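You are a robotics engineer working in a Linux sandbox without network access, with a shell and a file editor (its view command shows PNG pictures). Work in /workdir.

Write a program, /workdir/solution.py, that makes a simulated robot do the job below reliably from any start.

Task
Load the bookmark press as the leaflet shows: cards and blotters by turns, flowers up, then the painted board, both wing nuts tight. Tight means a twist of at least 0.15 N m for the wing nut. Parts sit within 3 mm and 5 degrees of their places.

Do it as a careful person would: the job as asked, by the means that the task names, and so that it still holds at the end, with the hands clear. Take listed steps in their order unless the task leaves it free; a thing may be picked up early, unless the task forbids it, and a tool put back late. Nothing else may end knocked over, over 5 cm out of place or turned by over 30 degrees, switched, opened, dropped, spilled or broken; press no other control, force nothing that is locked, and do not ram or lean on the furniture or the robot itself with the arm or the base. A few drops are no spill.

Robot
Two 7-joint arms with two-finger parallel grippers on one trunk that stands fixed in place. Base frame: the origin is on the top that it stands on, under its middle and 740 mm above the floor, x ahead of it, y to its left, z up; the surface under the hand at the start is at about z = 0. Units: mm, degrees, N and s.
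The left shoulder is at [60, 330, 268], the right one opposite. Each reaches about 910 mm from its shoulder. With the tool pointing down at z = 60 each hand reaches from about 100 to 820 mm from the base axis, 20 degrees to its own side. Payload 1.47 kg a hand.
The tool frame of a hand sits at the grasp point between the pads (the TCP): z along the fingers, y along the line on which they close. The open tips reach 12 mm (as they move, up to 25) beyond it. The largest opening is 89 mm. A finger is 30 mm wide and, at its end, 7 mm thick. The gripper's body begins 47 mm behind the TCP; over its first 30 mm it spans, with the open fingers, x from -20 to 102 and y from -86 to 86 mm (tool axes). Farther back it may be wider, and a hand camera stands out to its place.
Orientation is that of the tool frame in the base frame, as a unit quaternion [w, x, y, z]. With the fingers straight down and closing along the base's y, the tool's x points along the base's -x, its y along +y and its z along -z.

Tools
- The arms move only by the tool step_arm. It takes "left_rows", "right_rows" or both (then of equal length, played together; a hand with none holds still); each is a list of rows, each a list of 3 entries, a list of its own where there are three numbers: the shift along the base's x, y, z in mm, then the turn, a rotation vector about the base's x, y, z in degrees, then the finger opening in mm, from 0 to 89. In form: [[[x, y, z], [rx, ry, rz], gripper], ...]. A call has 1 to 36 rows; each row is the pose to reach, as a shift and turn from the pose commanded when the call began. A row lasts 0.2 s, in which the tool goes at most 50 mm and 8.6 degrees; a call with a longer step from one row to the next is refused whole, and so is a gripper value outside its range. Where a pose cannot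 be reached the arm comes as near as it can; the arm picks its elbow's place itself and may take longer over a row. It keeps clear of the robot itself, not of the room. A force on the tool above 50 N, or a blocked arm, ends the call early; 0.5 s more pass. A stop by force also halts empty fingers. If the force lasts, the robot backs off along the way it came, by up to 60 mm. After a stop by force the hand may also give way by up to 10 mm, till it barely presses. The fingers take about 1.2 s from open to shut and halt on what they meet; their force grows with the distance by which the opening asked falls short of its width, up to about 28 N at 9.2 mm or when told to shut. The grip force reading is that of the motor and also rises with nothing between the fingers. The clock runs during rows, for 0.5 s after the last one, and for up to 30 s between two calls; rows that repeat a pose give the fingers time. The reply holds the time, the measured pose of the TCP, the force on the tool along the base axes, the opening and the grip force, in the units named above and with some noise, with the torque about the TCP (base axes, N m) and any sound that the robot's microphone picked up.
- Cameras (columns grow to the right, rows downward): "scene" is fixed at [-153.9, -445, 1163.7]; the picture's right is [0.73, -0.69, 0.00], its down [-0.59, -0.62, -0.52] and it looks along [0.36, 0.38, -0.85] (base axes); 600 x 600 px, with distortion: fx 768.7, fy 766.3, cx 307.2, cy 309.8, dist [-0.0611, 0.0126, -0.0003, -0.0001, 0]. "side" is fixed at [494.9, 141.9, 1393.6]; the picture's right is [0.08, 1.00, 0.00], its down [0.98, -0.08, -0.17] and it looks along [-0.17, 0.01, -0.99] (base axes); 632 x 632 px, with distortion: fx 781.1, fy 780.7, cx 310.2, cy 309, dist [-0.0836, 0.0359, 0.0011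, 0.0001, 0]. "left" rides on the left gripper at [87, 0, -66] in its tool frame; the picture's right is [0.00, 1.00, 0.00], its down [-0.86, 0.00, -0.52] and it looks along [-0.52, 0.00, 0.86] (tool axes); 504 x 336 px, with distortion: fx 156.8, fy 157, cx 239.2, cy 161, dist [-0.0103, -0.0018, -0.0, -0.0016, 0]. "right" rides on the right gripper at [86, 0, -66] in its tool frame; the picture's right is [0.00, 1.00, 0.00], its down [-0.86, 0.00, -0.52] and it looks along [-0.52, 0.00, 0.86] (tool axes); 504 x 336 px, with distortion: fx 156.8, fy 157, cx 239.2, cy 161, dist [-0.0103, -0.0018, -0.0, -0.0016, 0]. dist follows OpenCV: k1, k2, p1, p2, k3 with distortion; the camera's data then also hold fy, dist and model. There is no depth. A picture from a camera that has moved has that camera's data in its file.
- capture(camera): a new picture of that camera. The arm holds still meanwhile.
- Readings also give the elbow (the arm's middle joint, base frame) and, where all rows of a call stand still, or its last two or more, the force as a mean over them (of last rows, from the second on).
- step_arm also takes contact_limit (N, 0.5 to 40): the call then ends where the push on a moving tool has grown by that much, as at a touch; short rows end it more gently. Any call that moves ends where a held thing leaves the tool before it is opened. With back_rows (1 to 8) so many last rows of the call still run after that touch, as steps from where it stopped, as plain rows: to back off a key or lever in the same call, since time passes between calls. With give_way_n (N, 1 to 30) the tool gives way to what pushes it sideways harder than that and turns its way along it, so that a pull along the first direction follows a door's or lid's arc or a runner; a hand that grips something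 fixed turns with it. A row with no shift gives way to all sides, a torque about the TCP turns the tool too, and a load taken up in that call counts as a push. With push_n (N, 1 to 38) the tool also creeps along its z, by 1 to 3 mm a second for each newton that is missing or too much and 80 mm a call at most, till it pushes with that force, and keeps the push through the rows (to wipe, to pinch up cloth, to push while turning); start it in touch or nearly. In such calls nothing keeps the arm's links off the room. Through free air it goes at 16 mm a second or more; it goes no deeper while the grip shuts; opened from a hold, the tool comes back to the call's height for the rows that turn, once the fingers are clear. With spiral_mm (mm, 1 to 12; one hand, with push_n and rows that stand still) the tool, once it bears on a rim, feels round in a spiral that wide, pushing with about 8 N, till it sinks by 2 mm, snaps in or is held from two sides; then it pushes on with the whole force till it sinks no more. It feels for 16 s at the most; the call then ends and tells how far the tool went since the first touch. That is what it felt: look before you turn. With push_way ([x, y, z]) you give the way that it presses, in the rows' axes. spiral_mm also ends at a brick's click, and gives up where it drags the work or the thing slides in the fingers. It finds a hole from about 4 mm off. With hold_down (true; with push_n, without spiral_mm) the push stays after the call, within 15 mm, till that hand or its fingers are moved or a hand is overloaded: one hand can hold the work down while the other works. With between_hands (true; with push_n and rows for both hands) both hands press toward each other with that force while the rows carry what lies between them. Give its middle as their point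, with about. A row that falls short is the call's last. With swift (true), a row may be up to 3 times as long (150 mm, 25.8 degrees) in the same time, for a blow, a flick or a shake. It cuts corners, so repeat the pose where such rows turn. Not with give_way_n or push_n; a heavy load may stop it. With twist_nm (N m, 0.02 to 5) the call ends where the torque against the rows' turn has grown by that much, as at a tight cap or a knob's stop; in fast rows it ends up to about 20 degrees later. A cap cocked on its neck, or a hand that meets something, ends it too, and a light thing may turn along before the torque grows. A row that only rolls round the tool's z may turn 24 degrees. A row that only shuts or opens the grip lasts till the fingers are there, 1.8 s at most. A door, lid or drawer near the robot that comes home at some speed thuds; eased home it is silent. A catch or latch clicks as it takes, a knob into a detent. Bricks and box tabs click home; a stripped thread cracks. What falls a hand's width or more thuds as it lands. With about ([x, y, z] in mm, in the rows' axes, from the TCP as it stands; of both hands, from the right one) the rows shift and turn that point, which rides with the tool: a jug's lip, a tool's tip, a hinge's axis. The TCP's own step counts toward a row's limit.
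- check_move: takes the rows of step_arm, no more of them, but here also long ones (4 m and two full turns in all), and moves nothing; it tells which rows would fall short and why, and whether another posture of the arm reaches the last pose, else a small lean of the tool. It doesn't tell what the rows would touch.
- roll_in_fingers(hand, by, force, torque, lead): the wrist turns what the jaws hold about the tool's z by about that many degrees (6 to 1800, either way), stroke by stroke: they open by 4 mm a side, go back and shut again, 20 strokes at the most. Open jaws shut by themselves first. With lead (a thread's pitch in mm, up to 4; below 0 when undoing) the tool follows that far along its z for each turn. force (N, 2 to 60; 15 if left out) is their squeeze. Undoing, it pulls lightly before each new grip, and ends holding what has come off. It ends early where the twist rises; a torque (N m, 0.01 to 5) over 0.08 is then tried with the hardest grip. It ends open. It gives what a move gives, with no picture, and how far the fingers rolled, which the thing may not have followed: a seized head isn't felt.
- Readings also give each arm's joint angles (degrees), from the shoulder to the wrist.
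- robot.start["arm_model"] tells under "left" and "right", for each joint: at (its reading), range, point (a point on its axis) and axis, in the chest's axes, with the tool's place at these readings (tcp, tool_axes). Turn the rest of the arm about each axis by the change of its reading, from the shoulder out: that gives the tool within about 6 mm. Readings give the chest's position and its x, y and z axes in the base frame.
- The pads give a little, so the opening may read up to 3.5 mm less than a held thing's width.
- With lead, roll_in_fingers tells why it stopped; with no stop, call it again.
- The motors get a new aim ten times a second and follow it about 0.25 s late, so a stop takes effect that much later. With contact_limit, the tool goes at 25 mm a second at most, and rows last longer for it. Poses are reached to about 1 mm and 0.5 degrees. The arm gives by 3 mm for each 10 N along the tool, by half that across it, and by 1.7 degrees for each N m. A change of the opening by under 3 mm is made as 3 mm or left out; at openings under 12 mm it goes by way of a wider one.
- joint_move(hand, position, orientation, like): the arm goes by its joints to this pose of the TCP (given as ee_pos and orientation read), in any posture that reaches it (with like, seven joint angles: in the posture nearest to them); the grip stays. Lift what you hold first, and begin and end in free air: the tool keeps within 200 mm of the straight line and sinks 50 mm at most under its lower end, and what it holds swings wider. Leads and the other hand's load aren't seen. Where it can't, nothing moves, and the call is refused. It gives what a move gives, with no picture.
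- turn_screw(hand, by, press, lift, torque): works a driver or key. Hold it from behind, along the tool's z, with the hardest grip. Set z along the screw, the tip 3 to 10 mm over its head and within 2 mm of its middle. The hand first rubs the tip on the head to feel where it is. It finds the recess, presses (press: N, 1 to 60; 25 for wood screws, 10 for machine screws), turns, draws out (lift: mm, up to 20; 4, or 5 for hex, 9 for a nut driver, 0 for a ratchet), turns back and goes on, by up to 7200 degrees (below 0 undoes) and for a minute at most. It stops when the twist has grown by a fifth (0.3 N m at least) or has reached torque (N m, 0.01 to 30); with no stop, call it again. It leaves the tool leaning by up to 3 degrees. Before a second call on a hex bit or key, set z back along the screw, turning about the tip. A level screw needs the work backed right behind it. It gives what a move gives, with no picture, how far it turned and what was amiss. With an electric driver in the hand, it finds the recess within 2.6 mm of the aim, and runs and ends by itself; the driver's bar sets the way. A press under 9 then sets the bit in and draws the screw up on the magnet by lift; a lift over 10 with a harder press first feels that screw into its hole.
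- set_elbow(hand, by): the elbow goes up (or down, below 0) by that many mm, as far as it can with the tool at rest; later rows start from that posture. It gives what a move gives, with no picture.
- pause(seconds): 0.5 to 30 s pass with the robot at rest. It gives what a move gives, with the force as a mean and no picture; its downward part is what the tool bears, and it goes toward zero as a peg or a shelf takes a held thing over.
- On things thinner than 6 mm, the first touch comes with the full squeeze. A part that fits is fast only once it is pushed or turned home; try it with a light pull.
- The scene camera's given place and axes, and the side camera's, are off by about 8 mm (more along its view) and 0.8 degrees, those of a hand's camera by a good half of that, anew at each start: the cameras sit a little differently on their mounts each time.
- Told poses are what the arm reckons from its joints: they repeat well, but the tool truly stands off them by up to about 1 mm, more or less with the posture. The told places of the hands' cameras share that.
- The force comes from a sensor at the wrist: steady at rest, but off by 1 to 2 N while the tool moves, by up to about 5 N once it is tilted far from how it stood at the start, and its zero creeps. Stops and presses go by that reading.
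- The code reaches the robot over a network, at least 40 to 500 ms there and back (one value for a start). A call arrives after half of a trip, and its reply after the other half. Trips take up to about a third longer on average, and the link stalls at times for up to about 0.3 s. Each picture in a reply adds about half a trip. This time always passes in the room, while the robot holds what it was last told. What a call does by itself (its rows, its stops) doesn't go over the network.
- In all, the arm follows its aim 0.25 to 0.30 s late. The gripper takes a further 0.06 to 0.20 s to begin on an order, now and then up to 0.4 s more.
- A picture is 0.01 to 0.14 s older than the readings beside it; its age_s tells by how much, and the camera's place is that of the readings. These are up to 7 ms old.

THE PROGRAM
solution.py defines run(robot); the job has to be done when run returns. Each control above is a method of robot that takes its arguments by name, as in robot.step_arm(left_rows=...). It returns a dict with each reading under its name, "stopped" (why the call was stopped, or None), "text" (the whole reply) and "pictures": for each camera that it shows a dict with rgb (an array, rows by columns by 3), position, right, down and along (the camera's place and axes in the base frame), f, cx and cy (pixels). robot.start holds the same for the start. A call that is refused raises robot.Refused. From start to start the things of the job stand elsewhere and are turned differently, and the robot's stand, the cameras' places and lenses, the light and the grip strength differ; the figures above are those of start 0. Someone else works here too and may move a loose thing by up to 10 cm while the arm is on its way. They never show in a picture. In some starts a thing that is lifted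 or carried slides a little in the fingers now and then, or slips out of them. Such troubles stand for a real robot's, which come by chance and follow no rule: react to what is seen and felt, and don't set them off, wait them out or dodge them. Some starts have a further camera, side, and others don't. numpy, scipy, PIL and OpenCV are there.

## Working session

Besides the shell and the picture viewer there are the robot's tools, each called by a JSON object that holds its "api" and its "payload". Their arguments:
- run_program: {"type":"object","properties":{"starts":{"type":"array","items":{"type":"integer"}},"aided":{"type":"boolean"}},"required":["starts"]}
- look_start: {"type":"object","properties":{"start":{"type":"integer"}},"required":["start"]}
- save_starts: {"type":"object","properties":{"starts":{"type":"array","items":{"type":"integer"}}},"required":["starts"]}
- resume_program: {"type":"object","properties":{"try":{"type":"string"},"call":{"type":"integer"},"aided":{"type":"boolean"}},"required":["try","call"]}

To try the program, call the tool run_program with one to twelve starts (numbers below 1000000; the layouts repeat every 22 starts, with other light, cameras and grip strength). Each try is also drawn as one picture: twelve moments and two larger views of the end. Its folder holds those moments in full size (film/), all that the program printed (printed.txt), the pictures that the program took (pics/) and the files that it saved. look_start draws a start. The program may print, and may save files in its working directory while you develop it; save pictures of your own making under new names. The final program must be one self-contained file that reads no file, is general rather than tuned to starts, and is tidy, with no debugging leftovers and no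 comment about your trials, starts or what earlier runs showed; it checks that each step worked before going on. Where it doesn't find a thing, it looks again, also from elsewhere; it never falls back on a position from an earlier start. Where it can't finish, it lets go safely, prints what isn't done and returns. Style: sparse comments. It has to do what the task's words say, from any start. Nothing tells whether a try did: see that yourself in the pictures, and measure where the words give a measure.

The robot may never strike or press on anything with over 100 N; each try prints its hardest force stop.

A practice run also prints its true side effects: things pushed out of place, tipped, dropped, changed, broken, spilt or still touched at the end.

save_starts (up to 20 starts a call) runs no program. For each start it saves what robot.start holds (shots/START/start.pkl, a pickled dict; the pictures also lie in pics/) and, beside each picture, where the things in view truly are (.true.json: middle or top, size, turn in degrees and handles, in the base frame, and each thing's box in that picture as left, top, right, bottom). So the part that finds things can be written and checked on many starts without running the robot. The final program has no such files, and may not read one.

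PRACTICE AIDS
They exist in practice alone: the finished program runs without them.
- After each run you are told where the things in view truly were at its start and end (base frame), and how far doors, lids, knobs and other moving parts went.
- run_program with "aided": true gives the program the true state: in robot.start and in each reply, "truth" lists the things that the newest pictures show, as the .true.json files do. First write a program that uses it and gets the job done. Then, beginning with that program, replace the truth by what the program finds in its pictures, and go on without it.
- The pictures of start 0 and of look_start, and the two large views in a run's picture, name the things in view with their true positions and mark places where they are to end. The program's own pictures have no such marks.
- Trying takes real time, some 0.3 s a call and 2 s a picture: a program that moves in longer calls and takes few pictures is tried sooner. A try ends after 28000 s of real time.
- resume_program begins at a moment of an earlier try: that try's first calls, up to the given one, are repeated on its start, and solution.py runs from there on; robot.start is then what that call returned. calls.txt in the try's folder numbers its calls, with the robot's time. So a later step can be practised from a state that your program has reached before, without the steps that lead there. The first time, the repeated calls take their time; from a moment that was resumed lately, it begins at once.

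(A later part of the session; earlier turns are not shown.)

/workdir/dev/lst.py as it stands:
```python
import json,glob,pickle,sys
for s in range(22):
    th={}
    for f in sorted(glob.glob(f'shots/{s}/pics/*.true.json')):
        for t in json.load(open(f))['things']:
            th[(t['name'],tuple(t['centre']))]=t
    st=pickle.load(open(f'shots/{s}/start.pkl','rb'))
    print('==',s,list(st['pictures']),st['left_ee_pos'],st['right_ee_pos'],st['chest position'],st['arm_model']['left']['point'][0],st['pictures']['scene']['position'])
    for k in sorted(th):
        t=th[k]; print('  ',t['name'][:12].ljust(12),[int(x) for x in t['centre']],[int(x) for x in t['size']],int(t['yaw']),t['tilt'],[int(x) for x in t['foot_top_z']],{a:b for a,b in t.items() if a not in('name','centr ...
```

View /workdir/dev/m1.png

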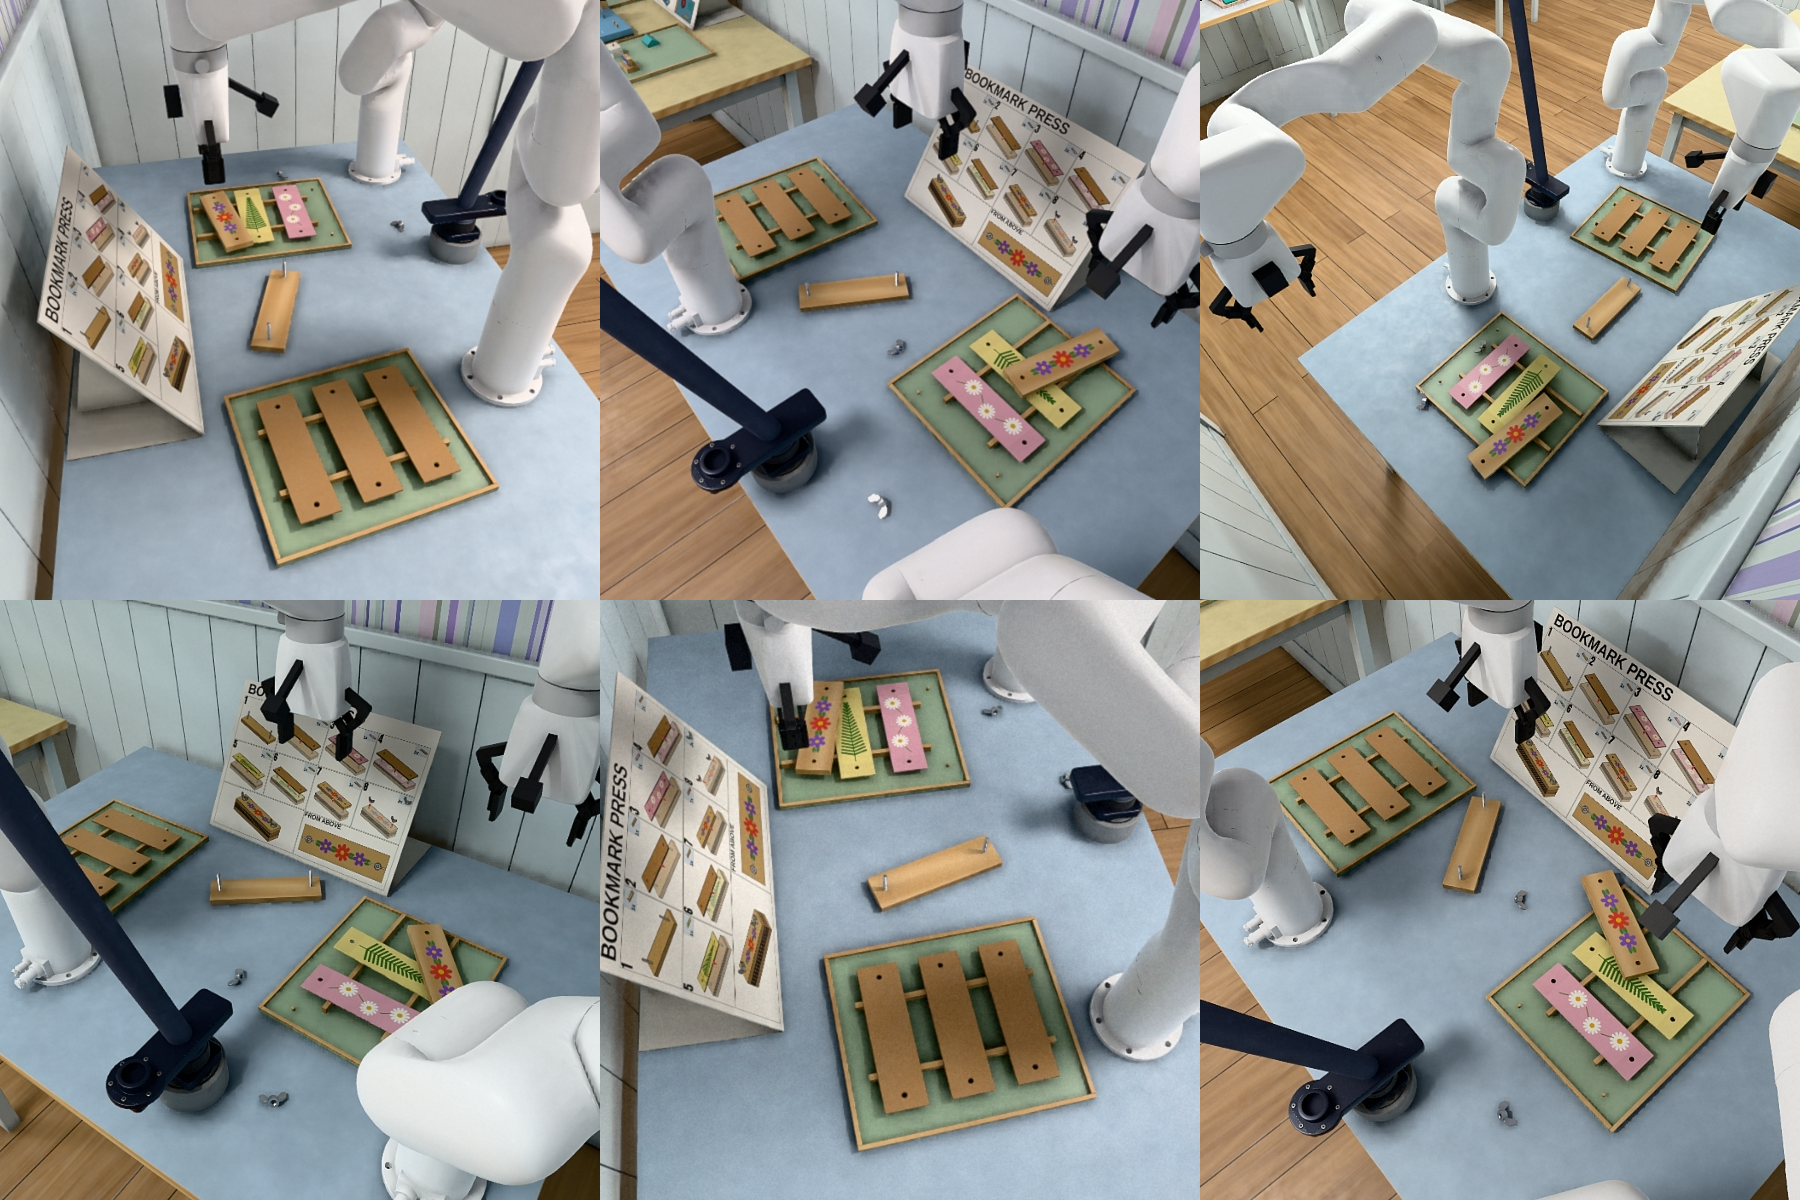

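```bash
cd /workdir; cat > dev/x0.py <<'E'
import time, pickle
import numpy as np
from scipy.spatial.transform import Rotation as Rot

def down(yaw=0., pitch=0.):
    # yaw 0: camera toward the robot; pitch>0 lifts the camera
    return Rot.from_euler('z', yaw, degrees=True).as_matrix() @ np.diag([-1., 1, -1]) @ Rot.from_euler('y', pitch, degrees=True).as_matrix()

class X:
    def __init__(s, robot):
        s.r = robot; s.last = robot.start; s.log=[]
        s.cmd = {h: s.pose(h) for h in ('left', 'right')}
        s.g = {h: min(89,s.last[h+'_finger_gap']) for h in ('left','right')}
    def pose(s, h):
        w, x, y, z = s.last[h + '_orientation']
        return np.array(s.last[h + '_ee_pos'], float), Rot.from_quat([x, y, z, w]).as_matrix()
    def go(s, h, p=None, R=None, g=None, v=45., w=8., hold=0, **kw):
        p0, R0 = s.cmd[h]
        p = p0 if p is None else np.array(p, float); R = R0 if R is None else R
        if g is not None: s.g[h] = g
        rv = Rot.from_matrix(R @ R0.T).as_rotvec(degrees=True)
        n = int(max(1, np.ceil(np.linalg.norm(p - p0) / v), np.ceil(np.linalg.norm(rv) / w)))
        rows = [[list((p - p0) * k / n), list(rv * k / n), s.g[h]] for k in range(1, n + 1)]
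        rows += [rows[-1]] * hold
        t=time.time()
        s.last = s.r.step_arm(**{h + '_rows': rows}, **kw)
        s.cmd[h] = (p, R)
        pm,Rm=s.pose(h)
        if s.last['stopped']: s.cmd[h]=(pm,Rm)
        print(h,'go',p.round(1),'err',(pm-p).round(1),Rot.from_matrix(Rm@R.T).as_rotvec(degrees=True).round(1),'F',s.last[h+'_ft_force'],'M',s.last[h+'_moment'],'gap',s.last[h+'_finger_gap'],s.last[h+'_grip_force'],'t',s.last['time_s'],s.last['stopped'] or '')
        return s.last
    def cap(s, c):
        r = s.r.capture(camera=c)
        s.log.append(dict(cam=c, rep={k:v for k,v in r.items() if k!='pictures'}, pic=dict(r['pictures'][c]), last={k:v for k,v in s.last.items() if k!='pictures'}))
        return r
    def save(s):
        pickle.dump(s.log, open('log.pkl','wb'))
E
cat dev/x0.py > solution.py; cat >> solution.py <<'E'
def run(robot):
    x=X(robot)
    print([a for a in dir(robot) if not a.startswith('_')])
    print(robot.start['truth'])
    t=time.time()
    r=x.go('left',[470,148,200],down(0,-30))
    print(time.time()-t, r['text'], list(r), list(r['pictures']))
    t=time.time()
    r=x.cap('left'); print(time.time()-t, r['text'], list(r))
    x.go('left',[400,131,110],down(0)); x.cap('left')
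    x.go('left',[350,131,90],down(64)); x.cap('left')
    x.go('left',[250,147,90],down(0));
    x.go('left',[250,147,25],down(0)); x.cap('left')
    x.go('left',[196,147,40],down(-60)); x.cap('left')
    x.go('left',[196,147,40],down(-110)); x.cap('left')
    x.go('left',[196,147,40],down(-20)); x.cap('left')
    x.go('left',[196,147,40],down(70)); x.cap('left')
    x.go('left',[300,100,250],down(0))
    x.go('right',[300,-130,250],down(90,-45)); x.cap('right')
    x.go('left',g=36,hold=5); x.cap('right'); x.cap('left')
    x.go('left',g=0,hold=5); x.cap('right'); x.cap('left')
    x.go('left',R=down(-90)); x.cap('right'); x.cap('left'); x.cap('scene')
    print(robot.check_move(left_rows=[[[0,0,0],[0,0,0],50],[[0,-200,0],[0,0,0],50],[[900,0,0],[0,0,0],50]]))
    x.save()
E
```

```text
(no output)
```

{"api": "run_program", "payload": {"starts": [1], "aided": true}}

```text
start 1: the program ran to its end; ended at 38 s after 31 calls; force stops 0; side effects: none; picture: runs/003_start1/film.png
truly, at the start (base frame, mm): press base middle [350.0, 131.0, 25.0], turned -116.0 degrees; corrugated card middle [222.0, 461.0, 20.0], turned -102.0 degrees; daisy blotter middle [293.0, -130.0, 19.0], turned -90.0 degrees; corrugated card middle [306.0, 442.0, 20.0], turned -102.0 degrees; fern blotter middle [379.0, -130.0, 19.0], turned -90.0 degrees; corrugated card middle [390.0, 423.0, 20.0], turned -102.0 degrees; painted board middle [481.0, -165.0, 25.0], turned -34.0 degrees; wing nut middle [196.0, 147.0, 5.0], turned -19.0 degrees; wing nut middle [145.0, -154.0, 5.0], turned 147.0 degrees; blotter tray middle [355.0, -130.0, 9.0], turned -90.0 degrees; bookmark press leaflet middle [624.0, 148.0, 133.0], turned -90.0 degrees
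truly, at the end (base frame, mm): press base middle [350.0, 131.0, 25.0], turned -116.0 degrees; corrugated card middle [222.0, 461.0, 20.0], turned -102.0 degrees; daisy blotter middle [293.0, -130.0, 19.0], turned -90.0 degrees; corrugated card middle [306.0, 442.0, 20.0], turned -102.0 degrees; fern blotter middle [379.0, -130.0, 19.0], turned -90.0 degrees; corrugated card middle [390.0, 423.0, 20.0], turned -102.0 degrees; painted board middle [481.0, -165.0, 25.0], turned -34.0 degrees; wing nut middle [196.0, 147.0, 5.0], turned -19.0 degrees; wing nut middle [145.0, -154.0, 5.0], turned 147.0 degrees; blotter tray middle [355.0, -130.0, 9.0], turned -90.0 degrees; bookmark press leaflet middle [624.0, 148.0, 133.0], turned -90.0 degrees; card tray middle [306.0, 442.0, 9.0], turned -102.0 degrees
05] gap 88.8 0.1 t 27.3 
left go [300. 100. 250.] err [-0.3  0.   0.5] [ 0.  -0.2  8.3] F [-0.4, 0.0, -0.1] M [0.0, -0.05, 0.0] gap 35.9 0.0 t 30.3 
left go [300. 100. 250.] err [-0.3  0.   0.5] [ 0.  -0.2  8.3] F [-0.2, 0.2, -0.2] M [-0.04, -0.03, 0.0] gap 0.0 21.6 t 33.3 
left go [300. 100. 250.] err [-0.5 -0.2 -0.1] [-0.2 -0.   8.2] F [-0.2, -0.2, 0.2] M [0.04, -0.02, 0.0] gap 0.0 22.1 t 36.9 
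{'stopped': None, 'text': 'left hand would fall short: row 3 (row 3: joint 1, 7 at its end (1 is at the shoulder); short by 766.0 mm and 0.0 degrees; no clear posture reaches the last pose from here)', 'left hand would fall short': 'row 3 (row 3: joint 1, 7 at its end (1 is at the shoulder); short by 766.0 mm and 0.0 degrees; no clear posture reaches the last pose from here)', 'truth': [{'name': 'press base', 'centre': [350.0, 131.0, 25.0], 'size': [200.0, 56.0, 51.0], 'yaw': -116.0, 'tilt': 0, 'foot_top_z': [0.0, 51.0]}, {'name': 'corrugated card', 'centre': [222.0, 461.0, 20.0], 'size': [200.0, 56.0, 4.0], 'yaw': -102.0, 'tilt': 0, 'foot_top_z': [18.0, 22.0]}, {'name': 'daisy blotter', 'centre': [293.0, -130.0, 19.0], 'size': [200.0, 56.0, 2.0], 'yaw': -90.0, 'tilt': 0, 'foot_top_z': [18.0, 21.0]}, {'name': 'corrugated card', 'centre': [306.0, 442.0, 20.0], 'size': [200.0, 56.0, 4.0], 'yaw': -102.0, 'tilt': 0, 'foot_top_z': [18.0, 22.0]}, {'name': 'fern blotter', 'centre': [379.0, -130.0, 19.0], 'size': [200.0, 56.0, 2.0], 'yaw': -90.0, 'tilt': 0, 'foot_top_z': [18.0, 21.0]}, {'name': 'corrugated card', 'centre': [390.0, 423.0, 20.0], 'size': [200.0, 56.0, 4.0], 'yaw': -102.0, 'tilt': 0, 'foot_top_z': [18.0, 22.0]}, {'name': 'painted board', 'centre': [481.0, -165.0, 25.0], 'size': [200.0, 56.0, 12.0], 'yaw': -34.0, 'tilt': 2, 'foot_top_z': [16.0, 33.0]}, {'name': 'wing nut', 'centre': [196.0, 147.0, 5.0], 'size': [36.0, 14.0, 19.0], 'yaw': -19.0, 'tilt': 113, 'foot_top_z': [-5.0, 15.0]}, {'name': 'wing nut', 'centre': [145.0, -154.0, 5.0], 'size': [36.0, 14.0, 19.0], 'yaw': 147.0, 'tilt': 113, 'foot_top_z': [-5.0, 15.0]}, {'name': 'blotter tray', 'centre': [355.0, -130.0, 9.0], 'size': [270.0, 310.0, 18.0], 'yaw': -90.0, 'tilt': 0, 'foot_top_z': [0.0, 18.0]}, {'name':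 'bookmark press leaflet', 'centre': [624.0, 148.0, 133.0], 'size': [420.0, 193.0, 265.0], 'yaw': -90.0, 'tilt': 0, 'foot_top_z': [0.0, 265.0]}, {'name': 'card tray', 'centre': [306.0, 442.0, 9.0], 'size': [270.0, 310.0, 18.0], 'yaw': -102.0, 'tilt': 0, 'foot_top_z': [0.0, 18.0]}], 'pictures': {}}
```

```bash
cd /workdir/runs/003_start1; ls . pics film; cut -c1-900 printed.txt | sed 2d | head -70; head -5 calls.txt | cut -c1-300
```

```text
.:
calls.txt
film
film.png
log.pkl
pics
printed.txt
solution.py

film:
00_0s.png
01_6s.png
02_6s.png
03_12s.png
04_18s.png
05_24s.png
06_24s.png
07_30s.png
08_37s.png
09_38s.png
10_38s.png
11_38s.png

pics:
000_left.json
000_left.png
000_right.json
000_right.png
000_scene.json
000_scene.png
000_side.json
000_side.png
002_left.json
002_left.png
004_left.json
004_left.png
007_left.json
007_left.png
010_left.json
010_left.png
013_left.json
013_left.png
015_left.json
015_left.png
018_left.json
018_left.png
020_left.json
020_left.png
024_right.json
024_right.png
027_right.json
027_right.png
028_left.json
028_left.png
030_right.json
030_right.png
031_left.json
031_left.png
034_right.json
034_right.png
035_left.json
035_left.png
036_scene.json
036_scene.png
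['Refused', 'start']
left go [470. 148. 200.] err [ 0.2 -0.3  0.5] [-0.1  0.5  0.1] F [0.5, -0.4, 0.2] M [0.07, 0.09, 0.03] gap 88.8 0.1 t 1.5 
0.9937264919281006 time_s: 1.5
left_ee_pos: [470.2, 147.7, 200.5]
left_orientation: [0.255, -0.001, 0.967, -0.001]
left_ft_force: [0.5, -0.4, 0.2]
left_moment: [0.07, 0.09, 0.03]
left_finger_gap: 88.8
left_grip_force: 0.1
left_joint angles: [22.2, -16.0, 4.0, 148.1, -29.7, 23.7, -128.8]
left_elbow: [31.1, 337.9, 564.0]
right_ee_pos: [414.3, -298.3, 263.5]
right_orientation: [0.0, 0.001, 1.0, 0.0]
right_ft_force: [0.1, 0.0, 0.0]
right_moment: [0.01, 0.02, 0.01]
right_finger_gap: 88.8
right_grip_force: 0.0
right_joint angles: [67.9, -40.0, -49.5, 132.1, -30.0, 78.2, -147.2]
right_elbow: [36.0, -495.0, 514.1]
left joints allow a turn about the tool's z of: [50.0, -360.0]
chest position: [-0.0, -0.1, 268.1]
chest axes: [[1.0, 0.0001, 0.0], [-0.0001, 1.0, 0.0], [0.0, 0.0, 1.0]] ['stopped', 'text', 'time_s', 'left_ee_pos', 'left_orientation', 'left_ft_force', 'left_moment', 'left_finger_gap', 'left_grip_force', 'left_joint angles', 'left_elbow', 'right_ee_pos', 'right_orientation', 'right_ft_force', 'right_moment', 'right_finger_gap', 'right_grip_force', 'right_joint angles', 'right_elbow', "left joints allow a turn about the tool's z of", 'chest position', 'chest axes', 'truth', 'pictures'] []
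0.7058606147766113 taken ['stopped', 'text', 'taken', 'truth', 'pictures']
left go [400. 131. 110.] err [-0.2  0.   0.2] [0.2 0.  0.1] F [0.0, 0.0, 0.0] M [0.0, 0.01, 0.0] gap 88.8 0.0 t 3.2 
left go [350. 131.  90.] err [-0.4  0.2  0.4] [0.  0.  0.2] F [-0.3, -0.2, 0.1] M [0.02, -0.03, -0.01] gap 88.8 0.1 t 6.0 
left go [250. 147.  90.] err [-0.5  0.7 -0.2] [-0.1  0.  -0.1] F [-0.5, 0.1, -0.2] M [0.02, -0.06, 0.0] gap 88.8 0.1 t 8.5 
left go [250. 147.  25.] err [-0.4  0.5  0.6] [ 0.1  0.2 -0.1] F [0.0, 0.2, 0.4] M [-0.04, 0.01, 0.0] gap 88.8 0.1 t 9.6 
left go [196. 147.  40.] err [-0.4 -0.2  0. ] [ 0.   0.  -0.2] F [0.0, -0.2, 0.0] M [0.02, 0.0, 0.0] gap 88.8 0.0 t 12.5 
left go [196. 147.  40.] err [ 0.1 -0.1  0. ] [-0.  -0.2  8.1] F [-0.1, 0.3, 0.0] M [-0.02, -0.01, -0.01] gap 88.8 0.0 t 14.9 
left go [196. 147.  40.] err [-0.1  0.  -0.3] [ 0.1 -0.1  8.3] F [0.0, -0.1, 0.1] M [0.02, 0.0, 0.01] gap 88.8 0.1 t 18.2 
left go [196. 147.  40.] err [-0.2 -0.4 -0.2] [0.  0.  8.4] F [-0.2, -0.1, 0.0] M [0.01, -0.03, 0.0] gap 88.8 0.1 t 21.6 
left go [300. 100. 250.] err [-0.1 -0.3  0.9] [-0.1 -0.1  8.3] F [0.0, 0.3, 0.0] M [-0.05, 0.01, 0.0] gap 88.8 0.1 t 24.4 
right go [ 300. -130.  250.] err [ 20.9 -30.    3.2] [ -6.4   6.2 -15.5] F [0.5, 0.2, 0.0] M [-0.02, 0.06, 0.05] gap 88.8 0.1 t 27.3 
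left go [300. 100. 250.] err [-0.3  0.   0.5] [ 0.  -0.2  8.3] F [-0.4, 0.0, -0.1] M [0.0, -0.05, 0.0] gap 35.9 0.0 t 30.3 
left go [300. 100. 250.] err [-0.3  0.   0.5] [ 0.  -0.2  8.3] F [-0.2, 0.2, -0.2] M [-0.04, -0.03, 0.0] gap 0.0 21.6 t 33.3 
left go [300. 100. 250.] err [-0.5 -0.2 -0.1] [-0.2 -0.   8.2] F [-0.2, -0.2, 0.2] M [0.04, -0.02, 0.0] gap 0.0 22.1 t 36.9 
{'stopped': None, 'text': 'left hand would fall short: row 3 (row 3: joint 1, 7 at its end (1 is at the shoulder); short by 766.0 mm and 0.0 degrees; no clear posture reaches the last pose from here)', 'left hand would fall short': 'row 3 (row 3: joint 1, 7 at its end (1 is at the shoulder); short by 766.0 mm and 0.0 degrees; no clear posture reaches the last pose from here)', 'truth': [{'name': 'press base', 'centre': [350.0, 131.0, 25.0], 'size': [200.0, 56.0, 51.0], 'yaw': -116.0, 'tilt': 0, 'foot_top_z': [0.0, 51.0]}, {'name': 'corrugated card', 'centre': [222.0, 461.0, 20.0], 'size': [200.0, 56.0, 4.0], 'yaw': -102.0, 'tilt': 0, 'foot_top_z': [18.0, 22.0]}, {'name': 'daisy blotter', 'centre': [293.0, -130.0, 19.0], 'size': [200.0, 56.0, 2.0], 'yaw': -90.0, 'tilt': 0, 'foot_top_z': [18.0, 21.0]}, {'name': 'corrugated card', 'centre': [306.0, 442.0, 20.0], 'size': [200.0, 56.0, 4.0], 
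1 1.5 s step_arm
2 1.6 s capture
3 3.2 s step_arm
4 3.4 s capture
5 6.0 s step_arm
```

```bash
cd /workdir; cat > dev/mont.py <<'E'
import sys
from PIL import Image, ImageDraw
# usage: mont.py out cols scale [crop l,t,r,b|-] files...
out,cols,sc,crop=sys.argv[1],int(sys.argv[2]),float(sys.argv[3]),sys.argv[4]
ims=[]
for f in sys.argv[5:]:
    c=crop
    if '@' in f: f,c=f.split('@')
    im=Image.open(f).convert('RGB')
    if c!='-': im=im.crop(tuple(int(v) for v in c.split(',')))
    im=im.resize((int(im.width*sc),int(im.height*sc)),Image.BICUBIC)
    ImageDraw.Draw(im).text((2,2),f.split('/')[-1][:-4],fill=(255,0,0))
    ims.append(im)
w=max(i.width for i in ims);h=max(i.height for i in ims)
W=Image.new('RGB',(w*cols,h*((len(ims)+cols-1)//cols)))
for k,i in enumerate(ims): W.paste(i,((k%cols)*w,(k//cols)*h))
W.save(out)
E
P=runs/003_start1/pics; python3 dev/mont.py dev/m0.png 2 1.8 - $P/002_left.png $P/007_left.png $P/010_left.png $P/027_right.png $P/028_left.png $P/034_right.png
```

```text
(no output)
```

View /workdir/dev/m0.png

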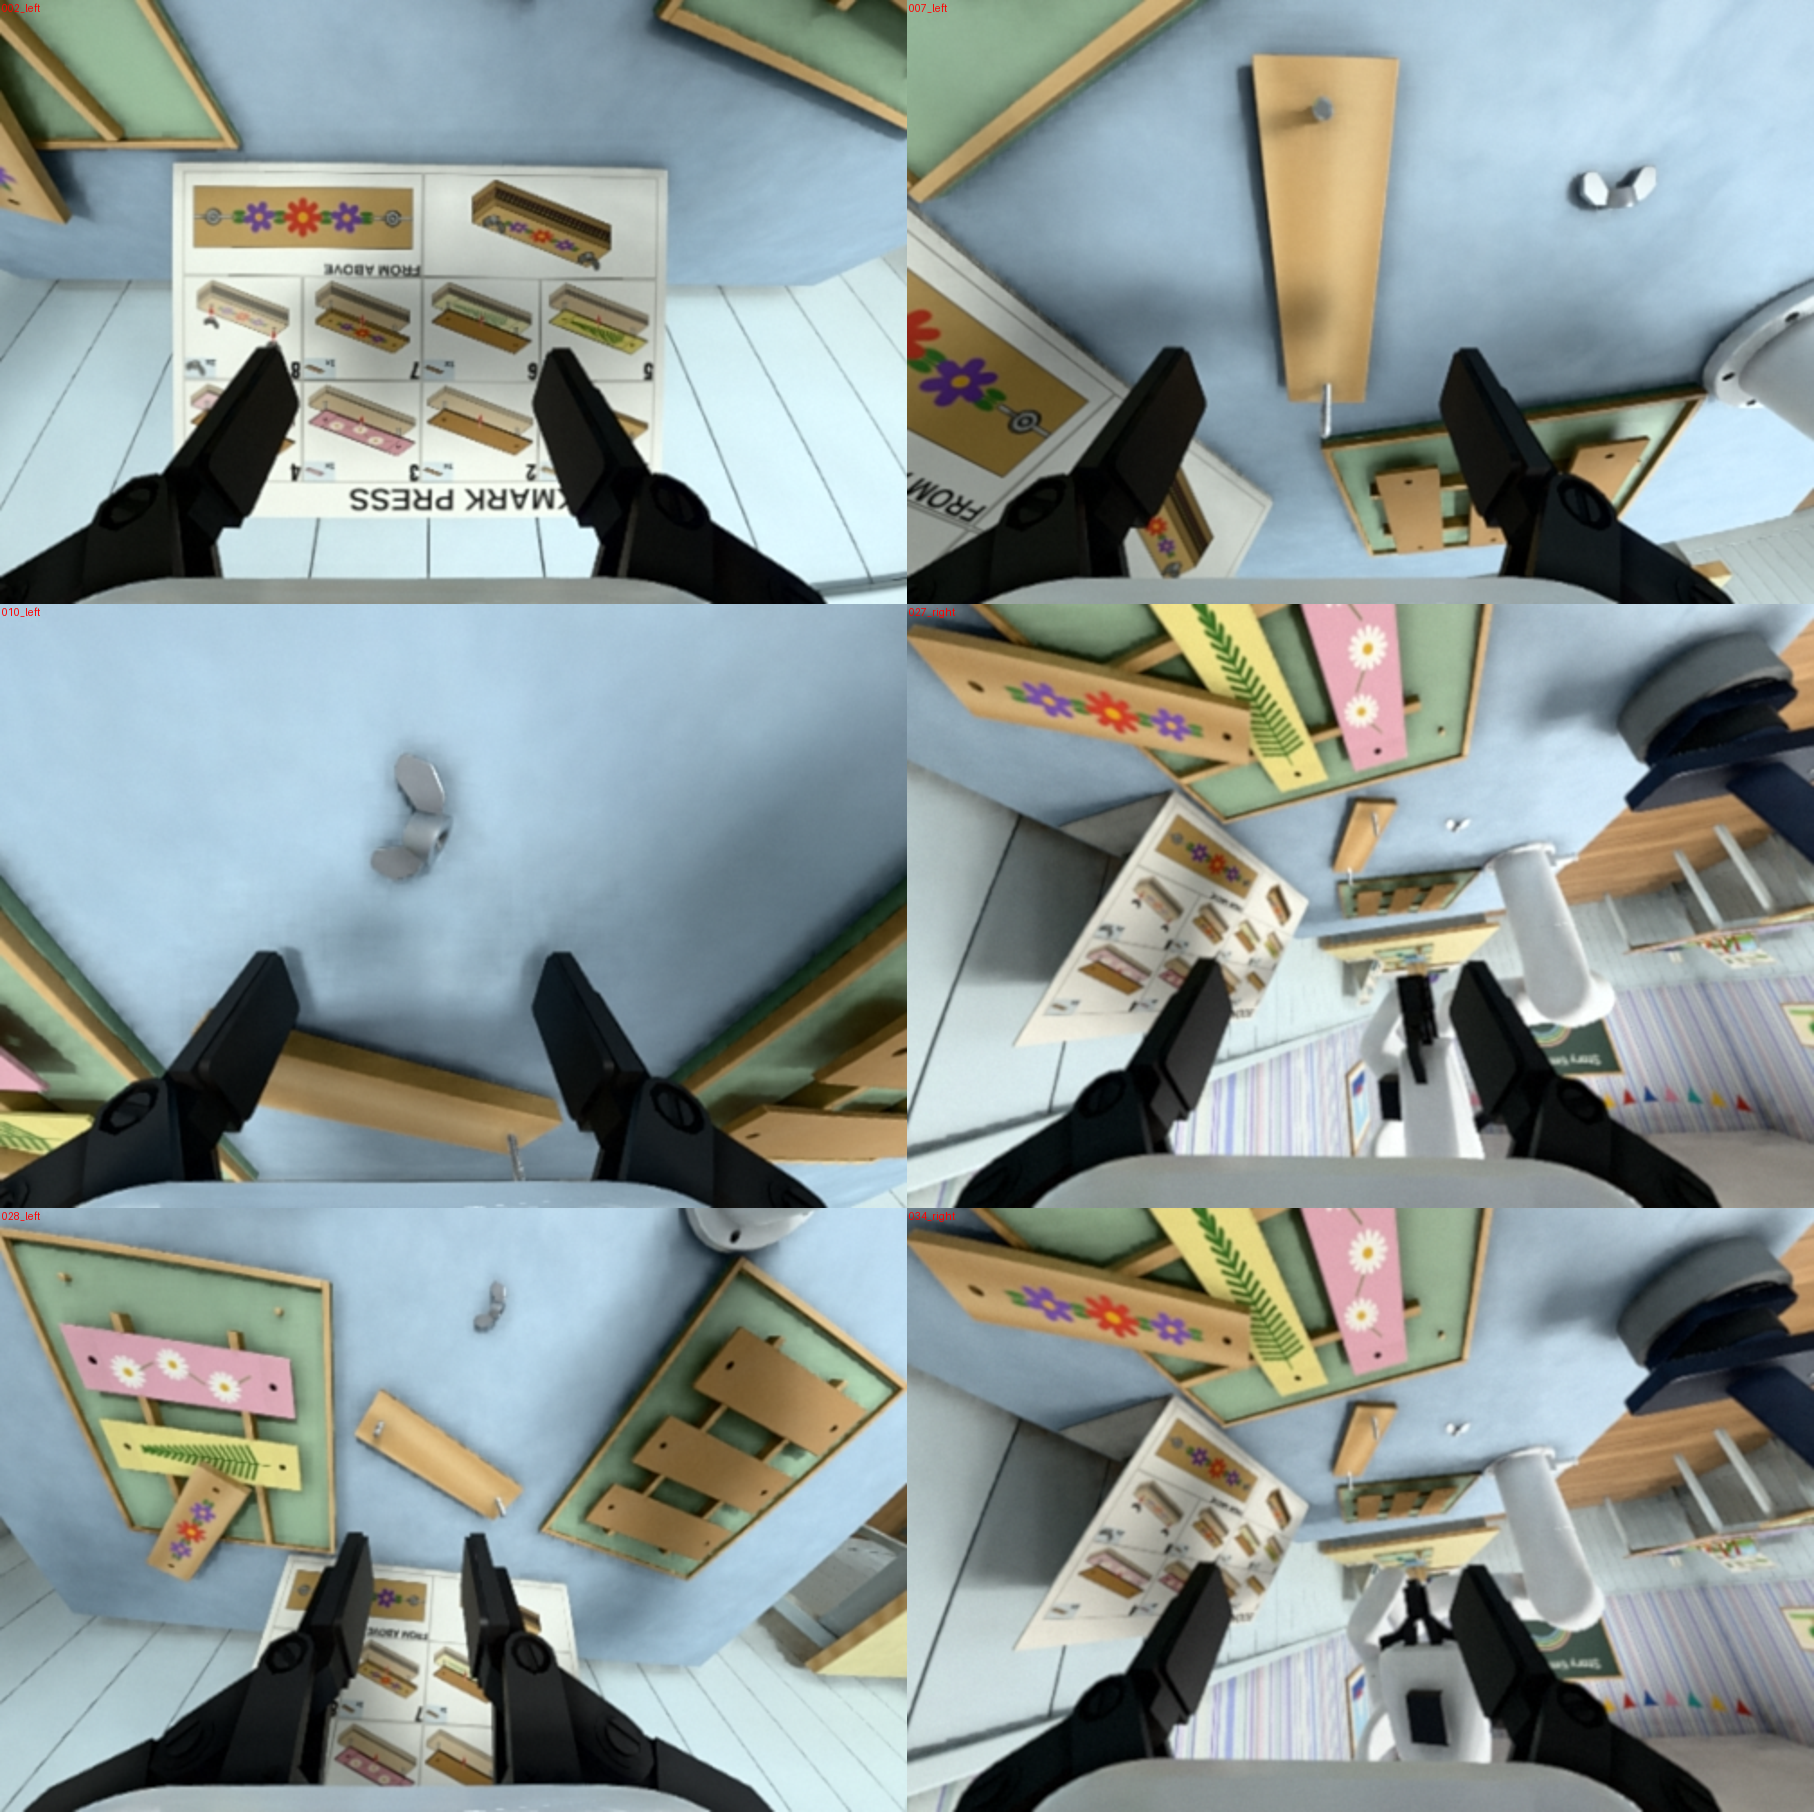

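```bash
cd /workdir; cat > dev/cam.py <<'E'
import numpy as np, json
def proj(c,P):
    P=np.asarray(P,float)-np.array(c['position'])
    x=P@np.array(c['right']);y=P@np.array(c['down']);z=P@np.array(c['along'])
    x=x/z;y=y/z;r=x*x+y*y;k1,k2,p1,p2,k3=c['dist']
    d=1+k1*r+k2*r*r
    return np.stack([(x*d+2*p1*x*y+p2*(r+2*x*x))*c['f']+c['cx'],(y*d+p1*(r+2*y*y)+2*p2*x*y)*c['fy']+c['cy']],-1)
E
python3 - <<'E'
import sys,json,subprocess
sys.path.insert(0,'dev')
from cam import *
a=[]
for n in ['007','010','013','015','018','020']:
    f=f'runs/003_start1/pics/{n}_left'
    c=json.load(open(f+'.json')); u,v=proj(c,[196,147,5]).astype(int)
    a.append(f'{f}.png@{u-50},{v-50},{u+50},{v+50}')
print(c)
subprocess.run(['python3','dev/mont.py','dev/m0.png','3','4.5','-']+a)
import pickle
for s in range(22):
    st=pickle.load(open(f'shots/{s}/start.pkl','rb'))
    print(s,[(k,p['rgb'].shape[:2],p['f']) for k,p in st['pictures'].items()],st['pictures']['side']['position'], (st['pictures']['left']['position']-st['left_ee_pos']).round(0))
E
```

```text
{'position': [176.6, 62.4, 104.4], 'right': [-0.979, 0.204, -0.0017], 'down': [0.174, 0.8387, 0.516], 'along': [0.1067, 0.5049, -0.8567], 'f': 156.8, 'cx': 239.2, 'cy': 161.0, 'fy': 157.0, 'dist': [-0.0103, -0.0018, -0.0, -0.0016, 0], 'model': 'radial', 'age_s': 0.024}
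0 [('scene', (600, 600), 768.7), ('right', (336, 504), 156.8), ('left', (336, 504), 156.8), ('side', (632, 632), 781.1)] [ 494.9  141.9 1393.6] [-87.   2.  65.]
1 [('scene', (600, 600), 632.7), ('right', (336, 504), 156.8), ('left', (336, 504), 156.8), ('side', (632, 632), 762.2)] [ 452.3   60.4 1422.8] [-87.   2.  65.]
2 [('scene', (600, 600), 575.3), ('right', (336, 504), 156.8), ('left', (336, 504), 156.8), ('side', (632, 632), 740.7)] [-119.3   29.1 1070.7] [-86.   1.  65.]
3 [('scene', (600, 600), 636.6), ('right', (336, 504), 156.8), ('left', (336, 504), 156.8), ('side', (632, 632), 736.6)] [ 250.3  376.  1446.6] [-87.   2.  65.]
4 [('scene', (600, 600), 644.7), ('right', (336, 504), 156.8), ('left', (336, 504), 156.8), ('side', (632, 632), 781.1)] [ -35.8 -229.2 1299.6] [-86.   1.  65.]
5 [('scene', (600, 600), 690.8), ('right', (336, 504), 156.8), ('left', (336, 504), 156.8), ('side', (632, 632), 516.6)] [ -42.9   43.2 1075.2] [-87.   2.  65.]
6 [('scene', (600, 600), 511.1), ('right', (336, 504), 156.8), ('left', (336, 504), 156.8), ('side', (632, 632), 599.4)] [-128.7  138.4 1079. ] [-87.   1.  65.]
7 [('scene', (600, 600), 566.1), ('right', (336, 504), 156.8), ('left', (336, 504), 156.8), ('side', (632, 632), 566.3)] [  71.6  -75.2 1002.8] [-87.   1.  65.]
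8 [('scene', (600, 600), 536.2), ('right', (336, 504), 156.8), ('left', (336, 504), 156.8), ('side', (632, 632), 766.1)] [-224.1  338.5 1358.8] [-87.   2.  65.]
9 [('scene', (600, 600), 250.7), ('right', (336, 504), 156.8), ('left', (336, 504), 156.8), ('side', (632, 632), 591.1)] [ 237.4 -227.6 1084.8] [-86.   1.  65.]
10 [('scene', (600, 600), 768.7), ('right', (336, 504), 156.8), ('left', (336, 504), 156.8), ('side', (632, 632), 636.4)] [   3.3   19.2 1082.5] [-87.   1.  65.]
11 [('scene', (600, 600), 547.7), ('right', (336, 504), 156.8), ('left', (336, 504), 156.8), ('side', (632, 632), 781.1)] [-478.9 -635.   997.5] [-86.   2.  65.]
12 [('scene', (600, 600), 598.2), ('right', (336, 504), 156.8), ('left', (336, 504), 156.8), ('side', (632, 632), 584.6)] [ -78.9   40.4 1025.2] [-87.   2.  65.]
13 [('scene', (600, 600), 334.6), ('right', (336, 504), 156.8), ('left', (336, 504), 156.8), ('side', (632, 632), 781.1)] [ 559.5  -23.7 1426.6] [-87.   1.  65.]
14 [('scene', (600, 600), 595.5), ('right', (336, 504), 156.8), ('left', (336, 504), 156.8), ('side', (632, 632), 718.7)] [-200.4 -414.7  752.4] [-86.   2.  65.]
15 [('scene', (600, 600), 544.8), ('right', (336, 504), 156.8), ('left', (336, 504), 156.8), ('side', (632, 632), 614.1)] [-243.2 -811.2  709.5] [-87.   2.  65.]
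16 [('scene', (600, 600), 570.6), ('right', (336, 504), 156.8), ('left', (336, 504), 156.8), ('side', (632, 632), 633.3)] [  72.1 -716.7  660.6] [-87.   2.  65.]
17 [('scene', (600, 600), 540.3), ('right', (336, 504), 156.8), ('left', (336, 504), 156.8), ('side', (632, 632), 781.1)] [ 211.2  -95.  1383.3] [-87.   2.  65.]
18 [('scene', (600, 600), 473.3), ('right', (336, 504), 156.8), ('left', (336, 504), 156.8), ('side', (632, 632), 640.8)] [-84.2 299.6 908.4] [-86.   2.  65.]
19 [('scene', (600, 600), 612.1), ('right', (336, 504), 156.8), ('left', (336, 504), 156.8), ('side', (632, 632), 781.1)] [-217.9 -100.2 1360.2] [-86.   2.  65.]
20 [('scene', (600, 600), 679.4), ('right', (336, 504), 156.8), ('left', (336, 504), 156.8), ('side', (632, 632), 676.9)] [   6.4  -98.9 1056.8] [-87.   2.  65.]
21 [('scene', (600, 600), 616.6), ('right', (336, 504), 156.8), ('left', (336, 504), 156.8), ('side', (632, 632), 586.8)] [ 603.8  240.6 1014.7] [-87.   2.  65.]
```

View /workdir/dev/m0.png

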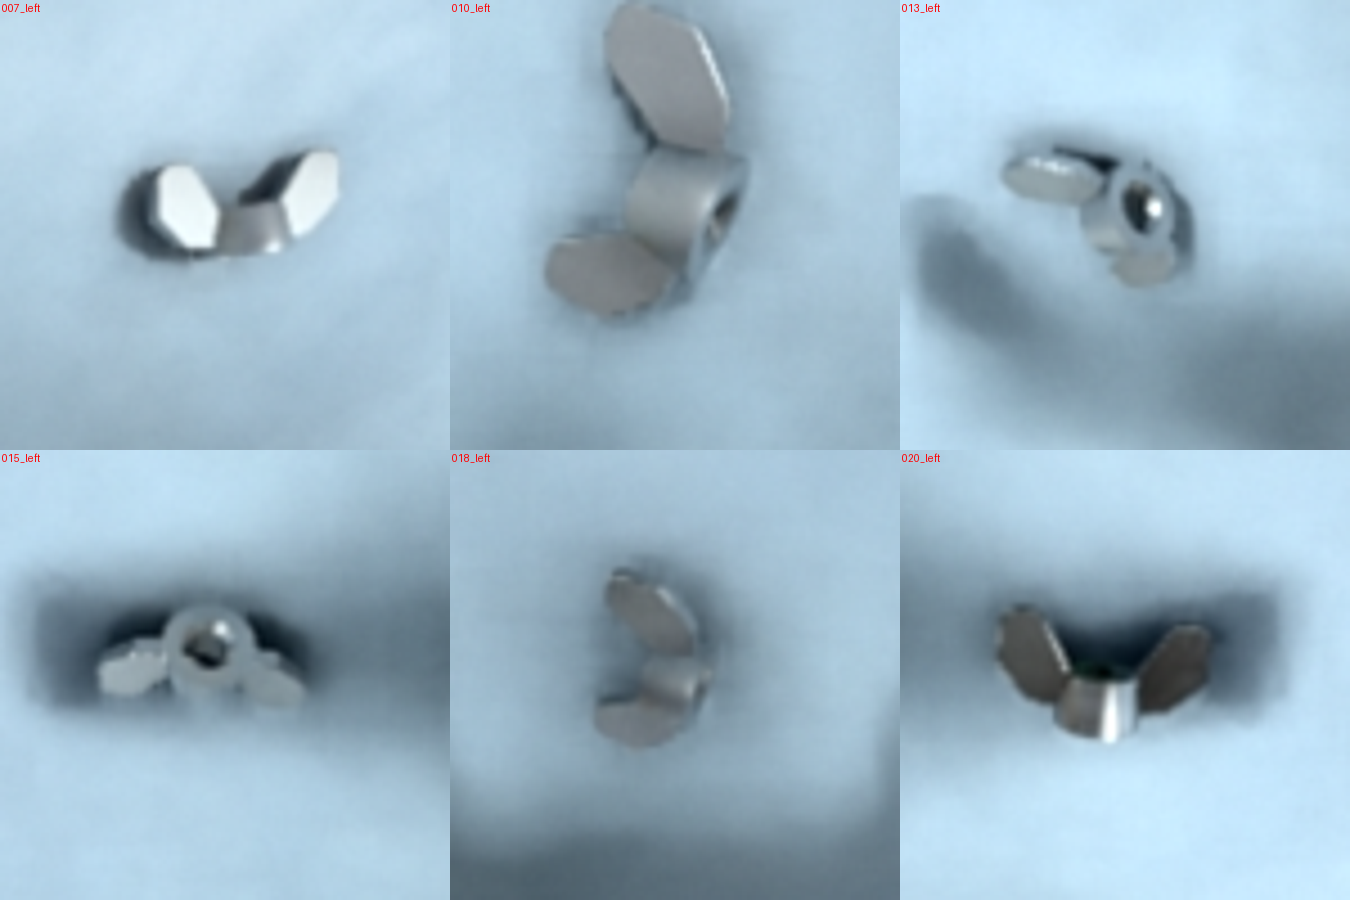

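{"api": "save_starts", "payload": {"starts": [22,23,24,25,26,27,1000,1001]}}

```text
shots/22: start.pkl, pics/000_scene.true.json, pics/000_right.true.json, pics/000_left.true.json, pics/000_side.true.json
shots/23: start.pkl, pics/000_scene.true.json, pics/000_right.true.json, pics/000_left.true.json, pics/000_side.true.json
shots/24: start.pkl, pics/000_scene.true.json, pics/000_right.true.json, pics/000_left.true.json, pics/000_side.true.json
shots/25: start.pkl, pics/000_scene.true.json, pics/000_right.true.json, pics/000_left.true.json, pics/000_side.true.json
shots/26: start.pkl, pics/000_scene.true.json, pics/000_right.true.json, pics/000_left.true.json, pics/000_side.true.json
shots/27: start.pkl, pics/000_scene.true.json, pics/000_right.true.json, pics/000_left.true.json, pics/000_side.true.json
shots/1000: start.pkl, pics/000_scene.true.json, pics/000_right.true.json, pics/000_left.true.json, pics/000_side.true.json
shots/1001: start.pkl, pics/000_scene.true.json, pics/000_right.true.json, pics/000_left.true.json, pics/000_side.true.json
```

```bash
cd /workdir; sed -i 's/for s in range(22):/for s in ([int(a) for a in sys.argv[1:]] or range(22)):/' dev/lst.py; python3 dev/lst.py 22 23 1000 10 | grep -E "==|nut|base|painted"; python3 dev/mont.py dev/m0.png 4 0.9 - $(for s in 2 3 4 5 6 7 22 23 24 25 26 27 1000 1001 13 18; do echo shots/$s/pics/000_left.png; done)
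```

```text
== 22 ['scene', 'right', 'left', 'side'] [456.8, 75.8, 277.4] [351.2, -172.9, 347.5] [-0.1, 0.1, 268.0] [60.0, 330.0, 0.0] [-225.3 -332.9  710.4]
   painted boar [440, -132, 25] [200, 56, 12] 71 3 [18, 33] 
   press base   [313, 151, 25] [200, 56, 51] -97 0 [0, 51] 
   wing nut     [147, 35, 5] [36, 14, 19] 45 113 [-5, 15] 
   wing nut     [217, -220, 12] [36, 14, 19] -166 98 [0, 24] 
== 23 ['scene', 'right', 'left', 'side'] [379.6, 95.7, 334.4] [382.5, -260.3, 303.7] [-0.1, 0.1, 267.9] [60.0, 330.0, 0.0] [-102.6 -395.4  738.7]
   painted boar [481, -165, 25] [200, 56, 12] -34 2 [16, 33] 
   press base   [350, 131, 25] [200, 56, 51] -116 0 [0, 51] 
   wing nut     [145, -154, 5] [36, 14, 19] 147 113 [-5, 15] 
   wing nut     [196, 147, 5] [36, 14, 19] -19 113 [-5, 15] 
== 1000 ['scene', 'right', 'left', 'side'] [386.7, 59.6, 311.5] [466.4, -426.5, 312.5] [-0.1, 0.1, 268.1] [60.0, 330.0, 0.0] [ 601.5 1123.1  939.2]
   painted boar [425, -216, 22] [200, 56, 12] 22 7 [11, 33] 
   press base   [209, 113, 25] [200, 56, 51] 24 0 [0, 51] 
   wing nut     [83, -182, 5] [36, 14, 19] -124 113 [-5, 15] 
   wing nut     [216, -93, 12] [36, 14, 19] -92 101 [3, 20] 
== 10 ['scene', 'right', 'left', 'side'] [385.9, 65.1, 340.8] [449.2, -312.5, 241.4] [0.1, 0.1, 268.0] [60.0, 330.0, 0.0] [-120.3 -587.3 1191.9]
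   painted boar [425, -216, 22] [200, 56, 12] 22 7 [11, 33] 
   press base   [209, 113, 25] [200, 56, 51] 24 0 [0, 51] 
   wing nut     [83, -182, 5] [36, 14, 19] -124 113 [-5, 15] 
   wing nut     [216, -93, 12] [36, 14, 19] -92 101 [3, 20] 
```

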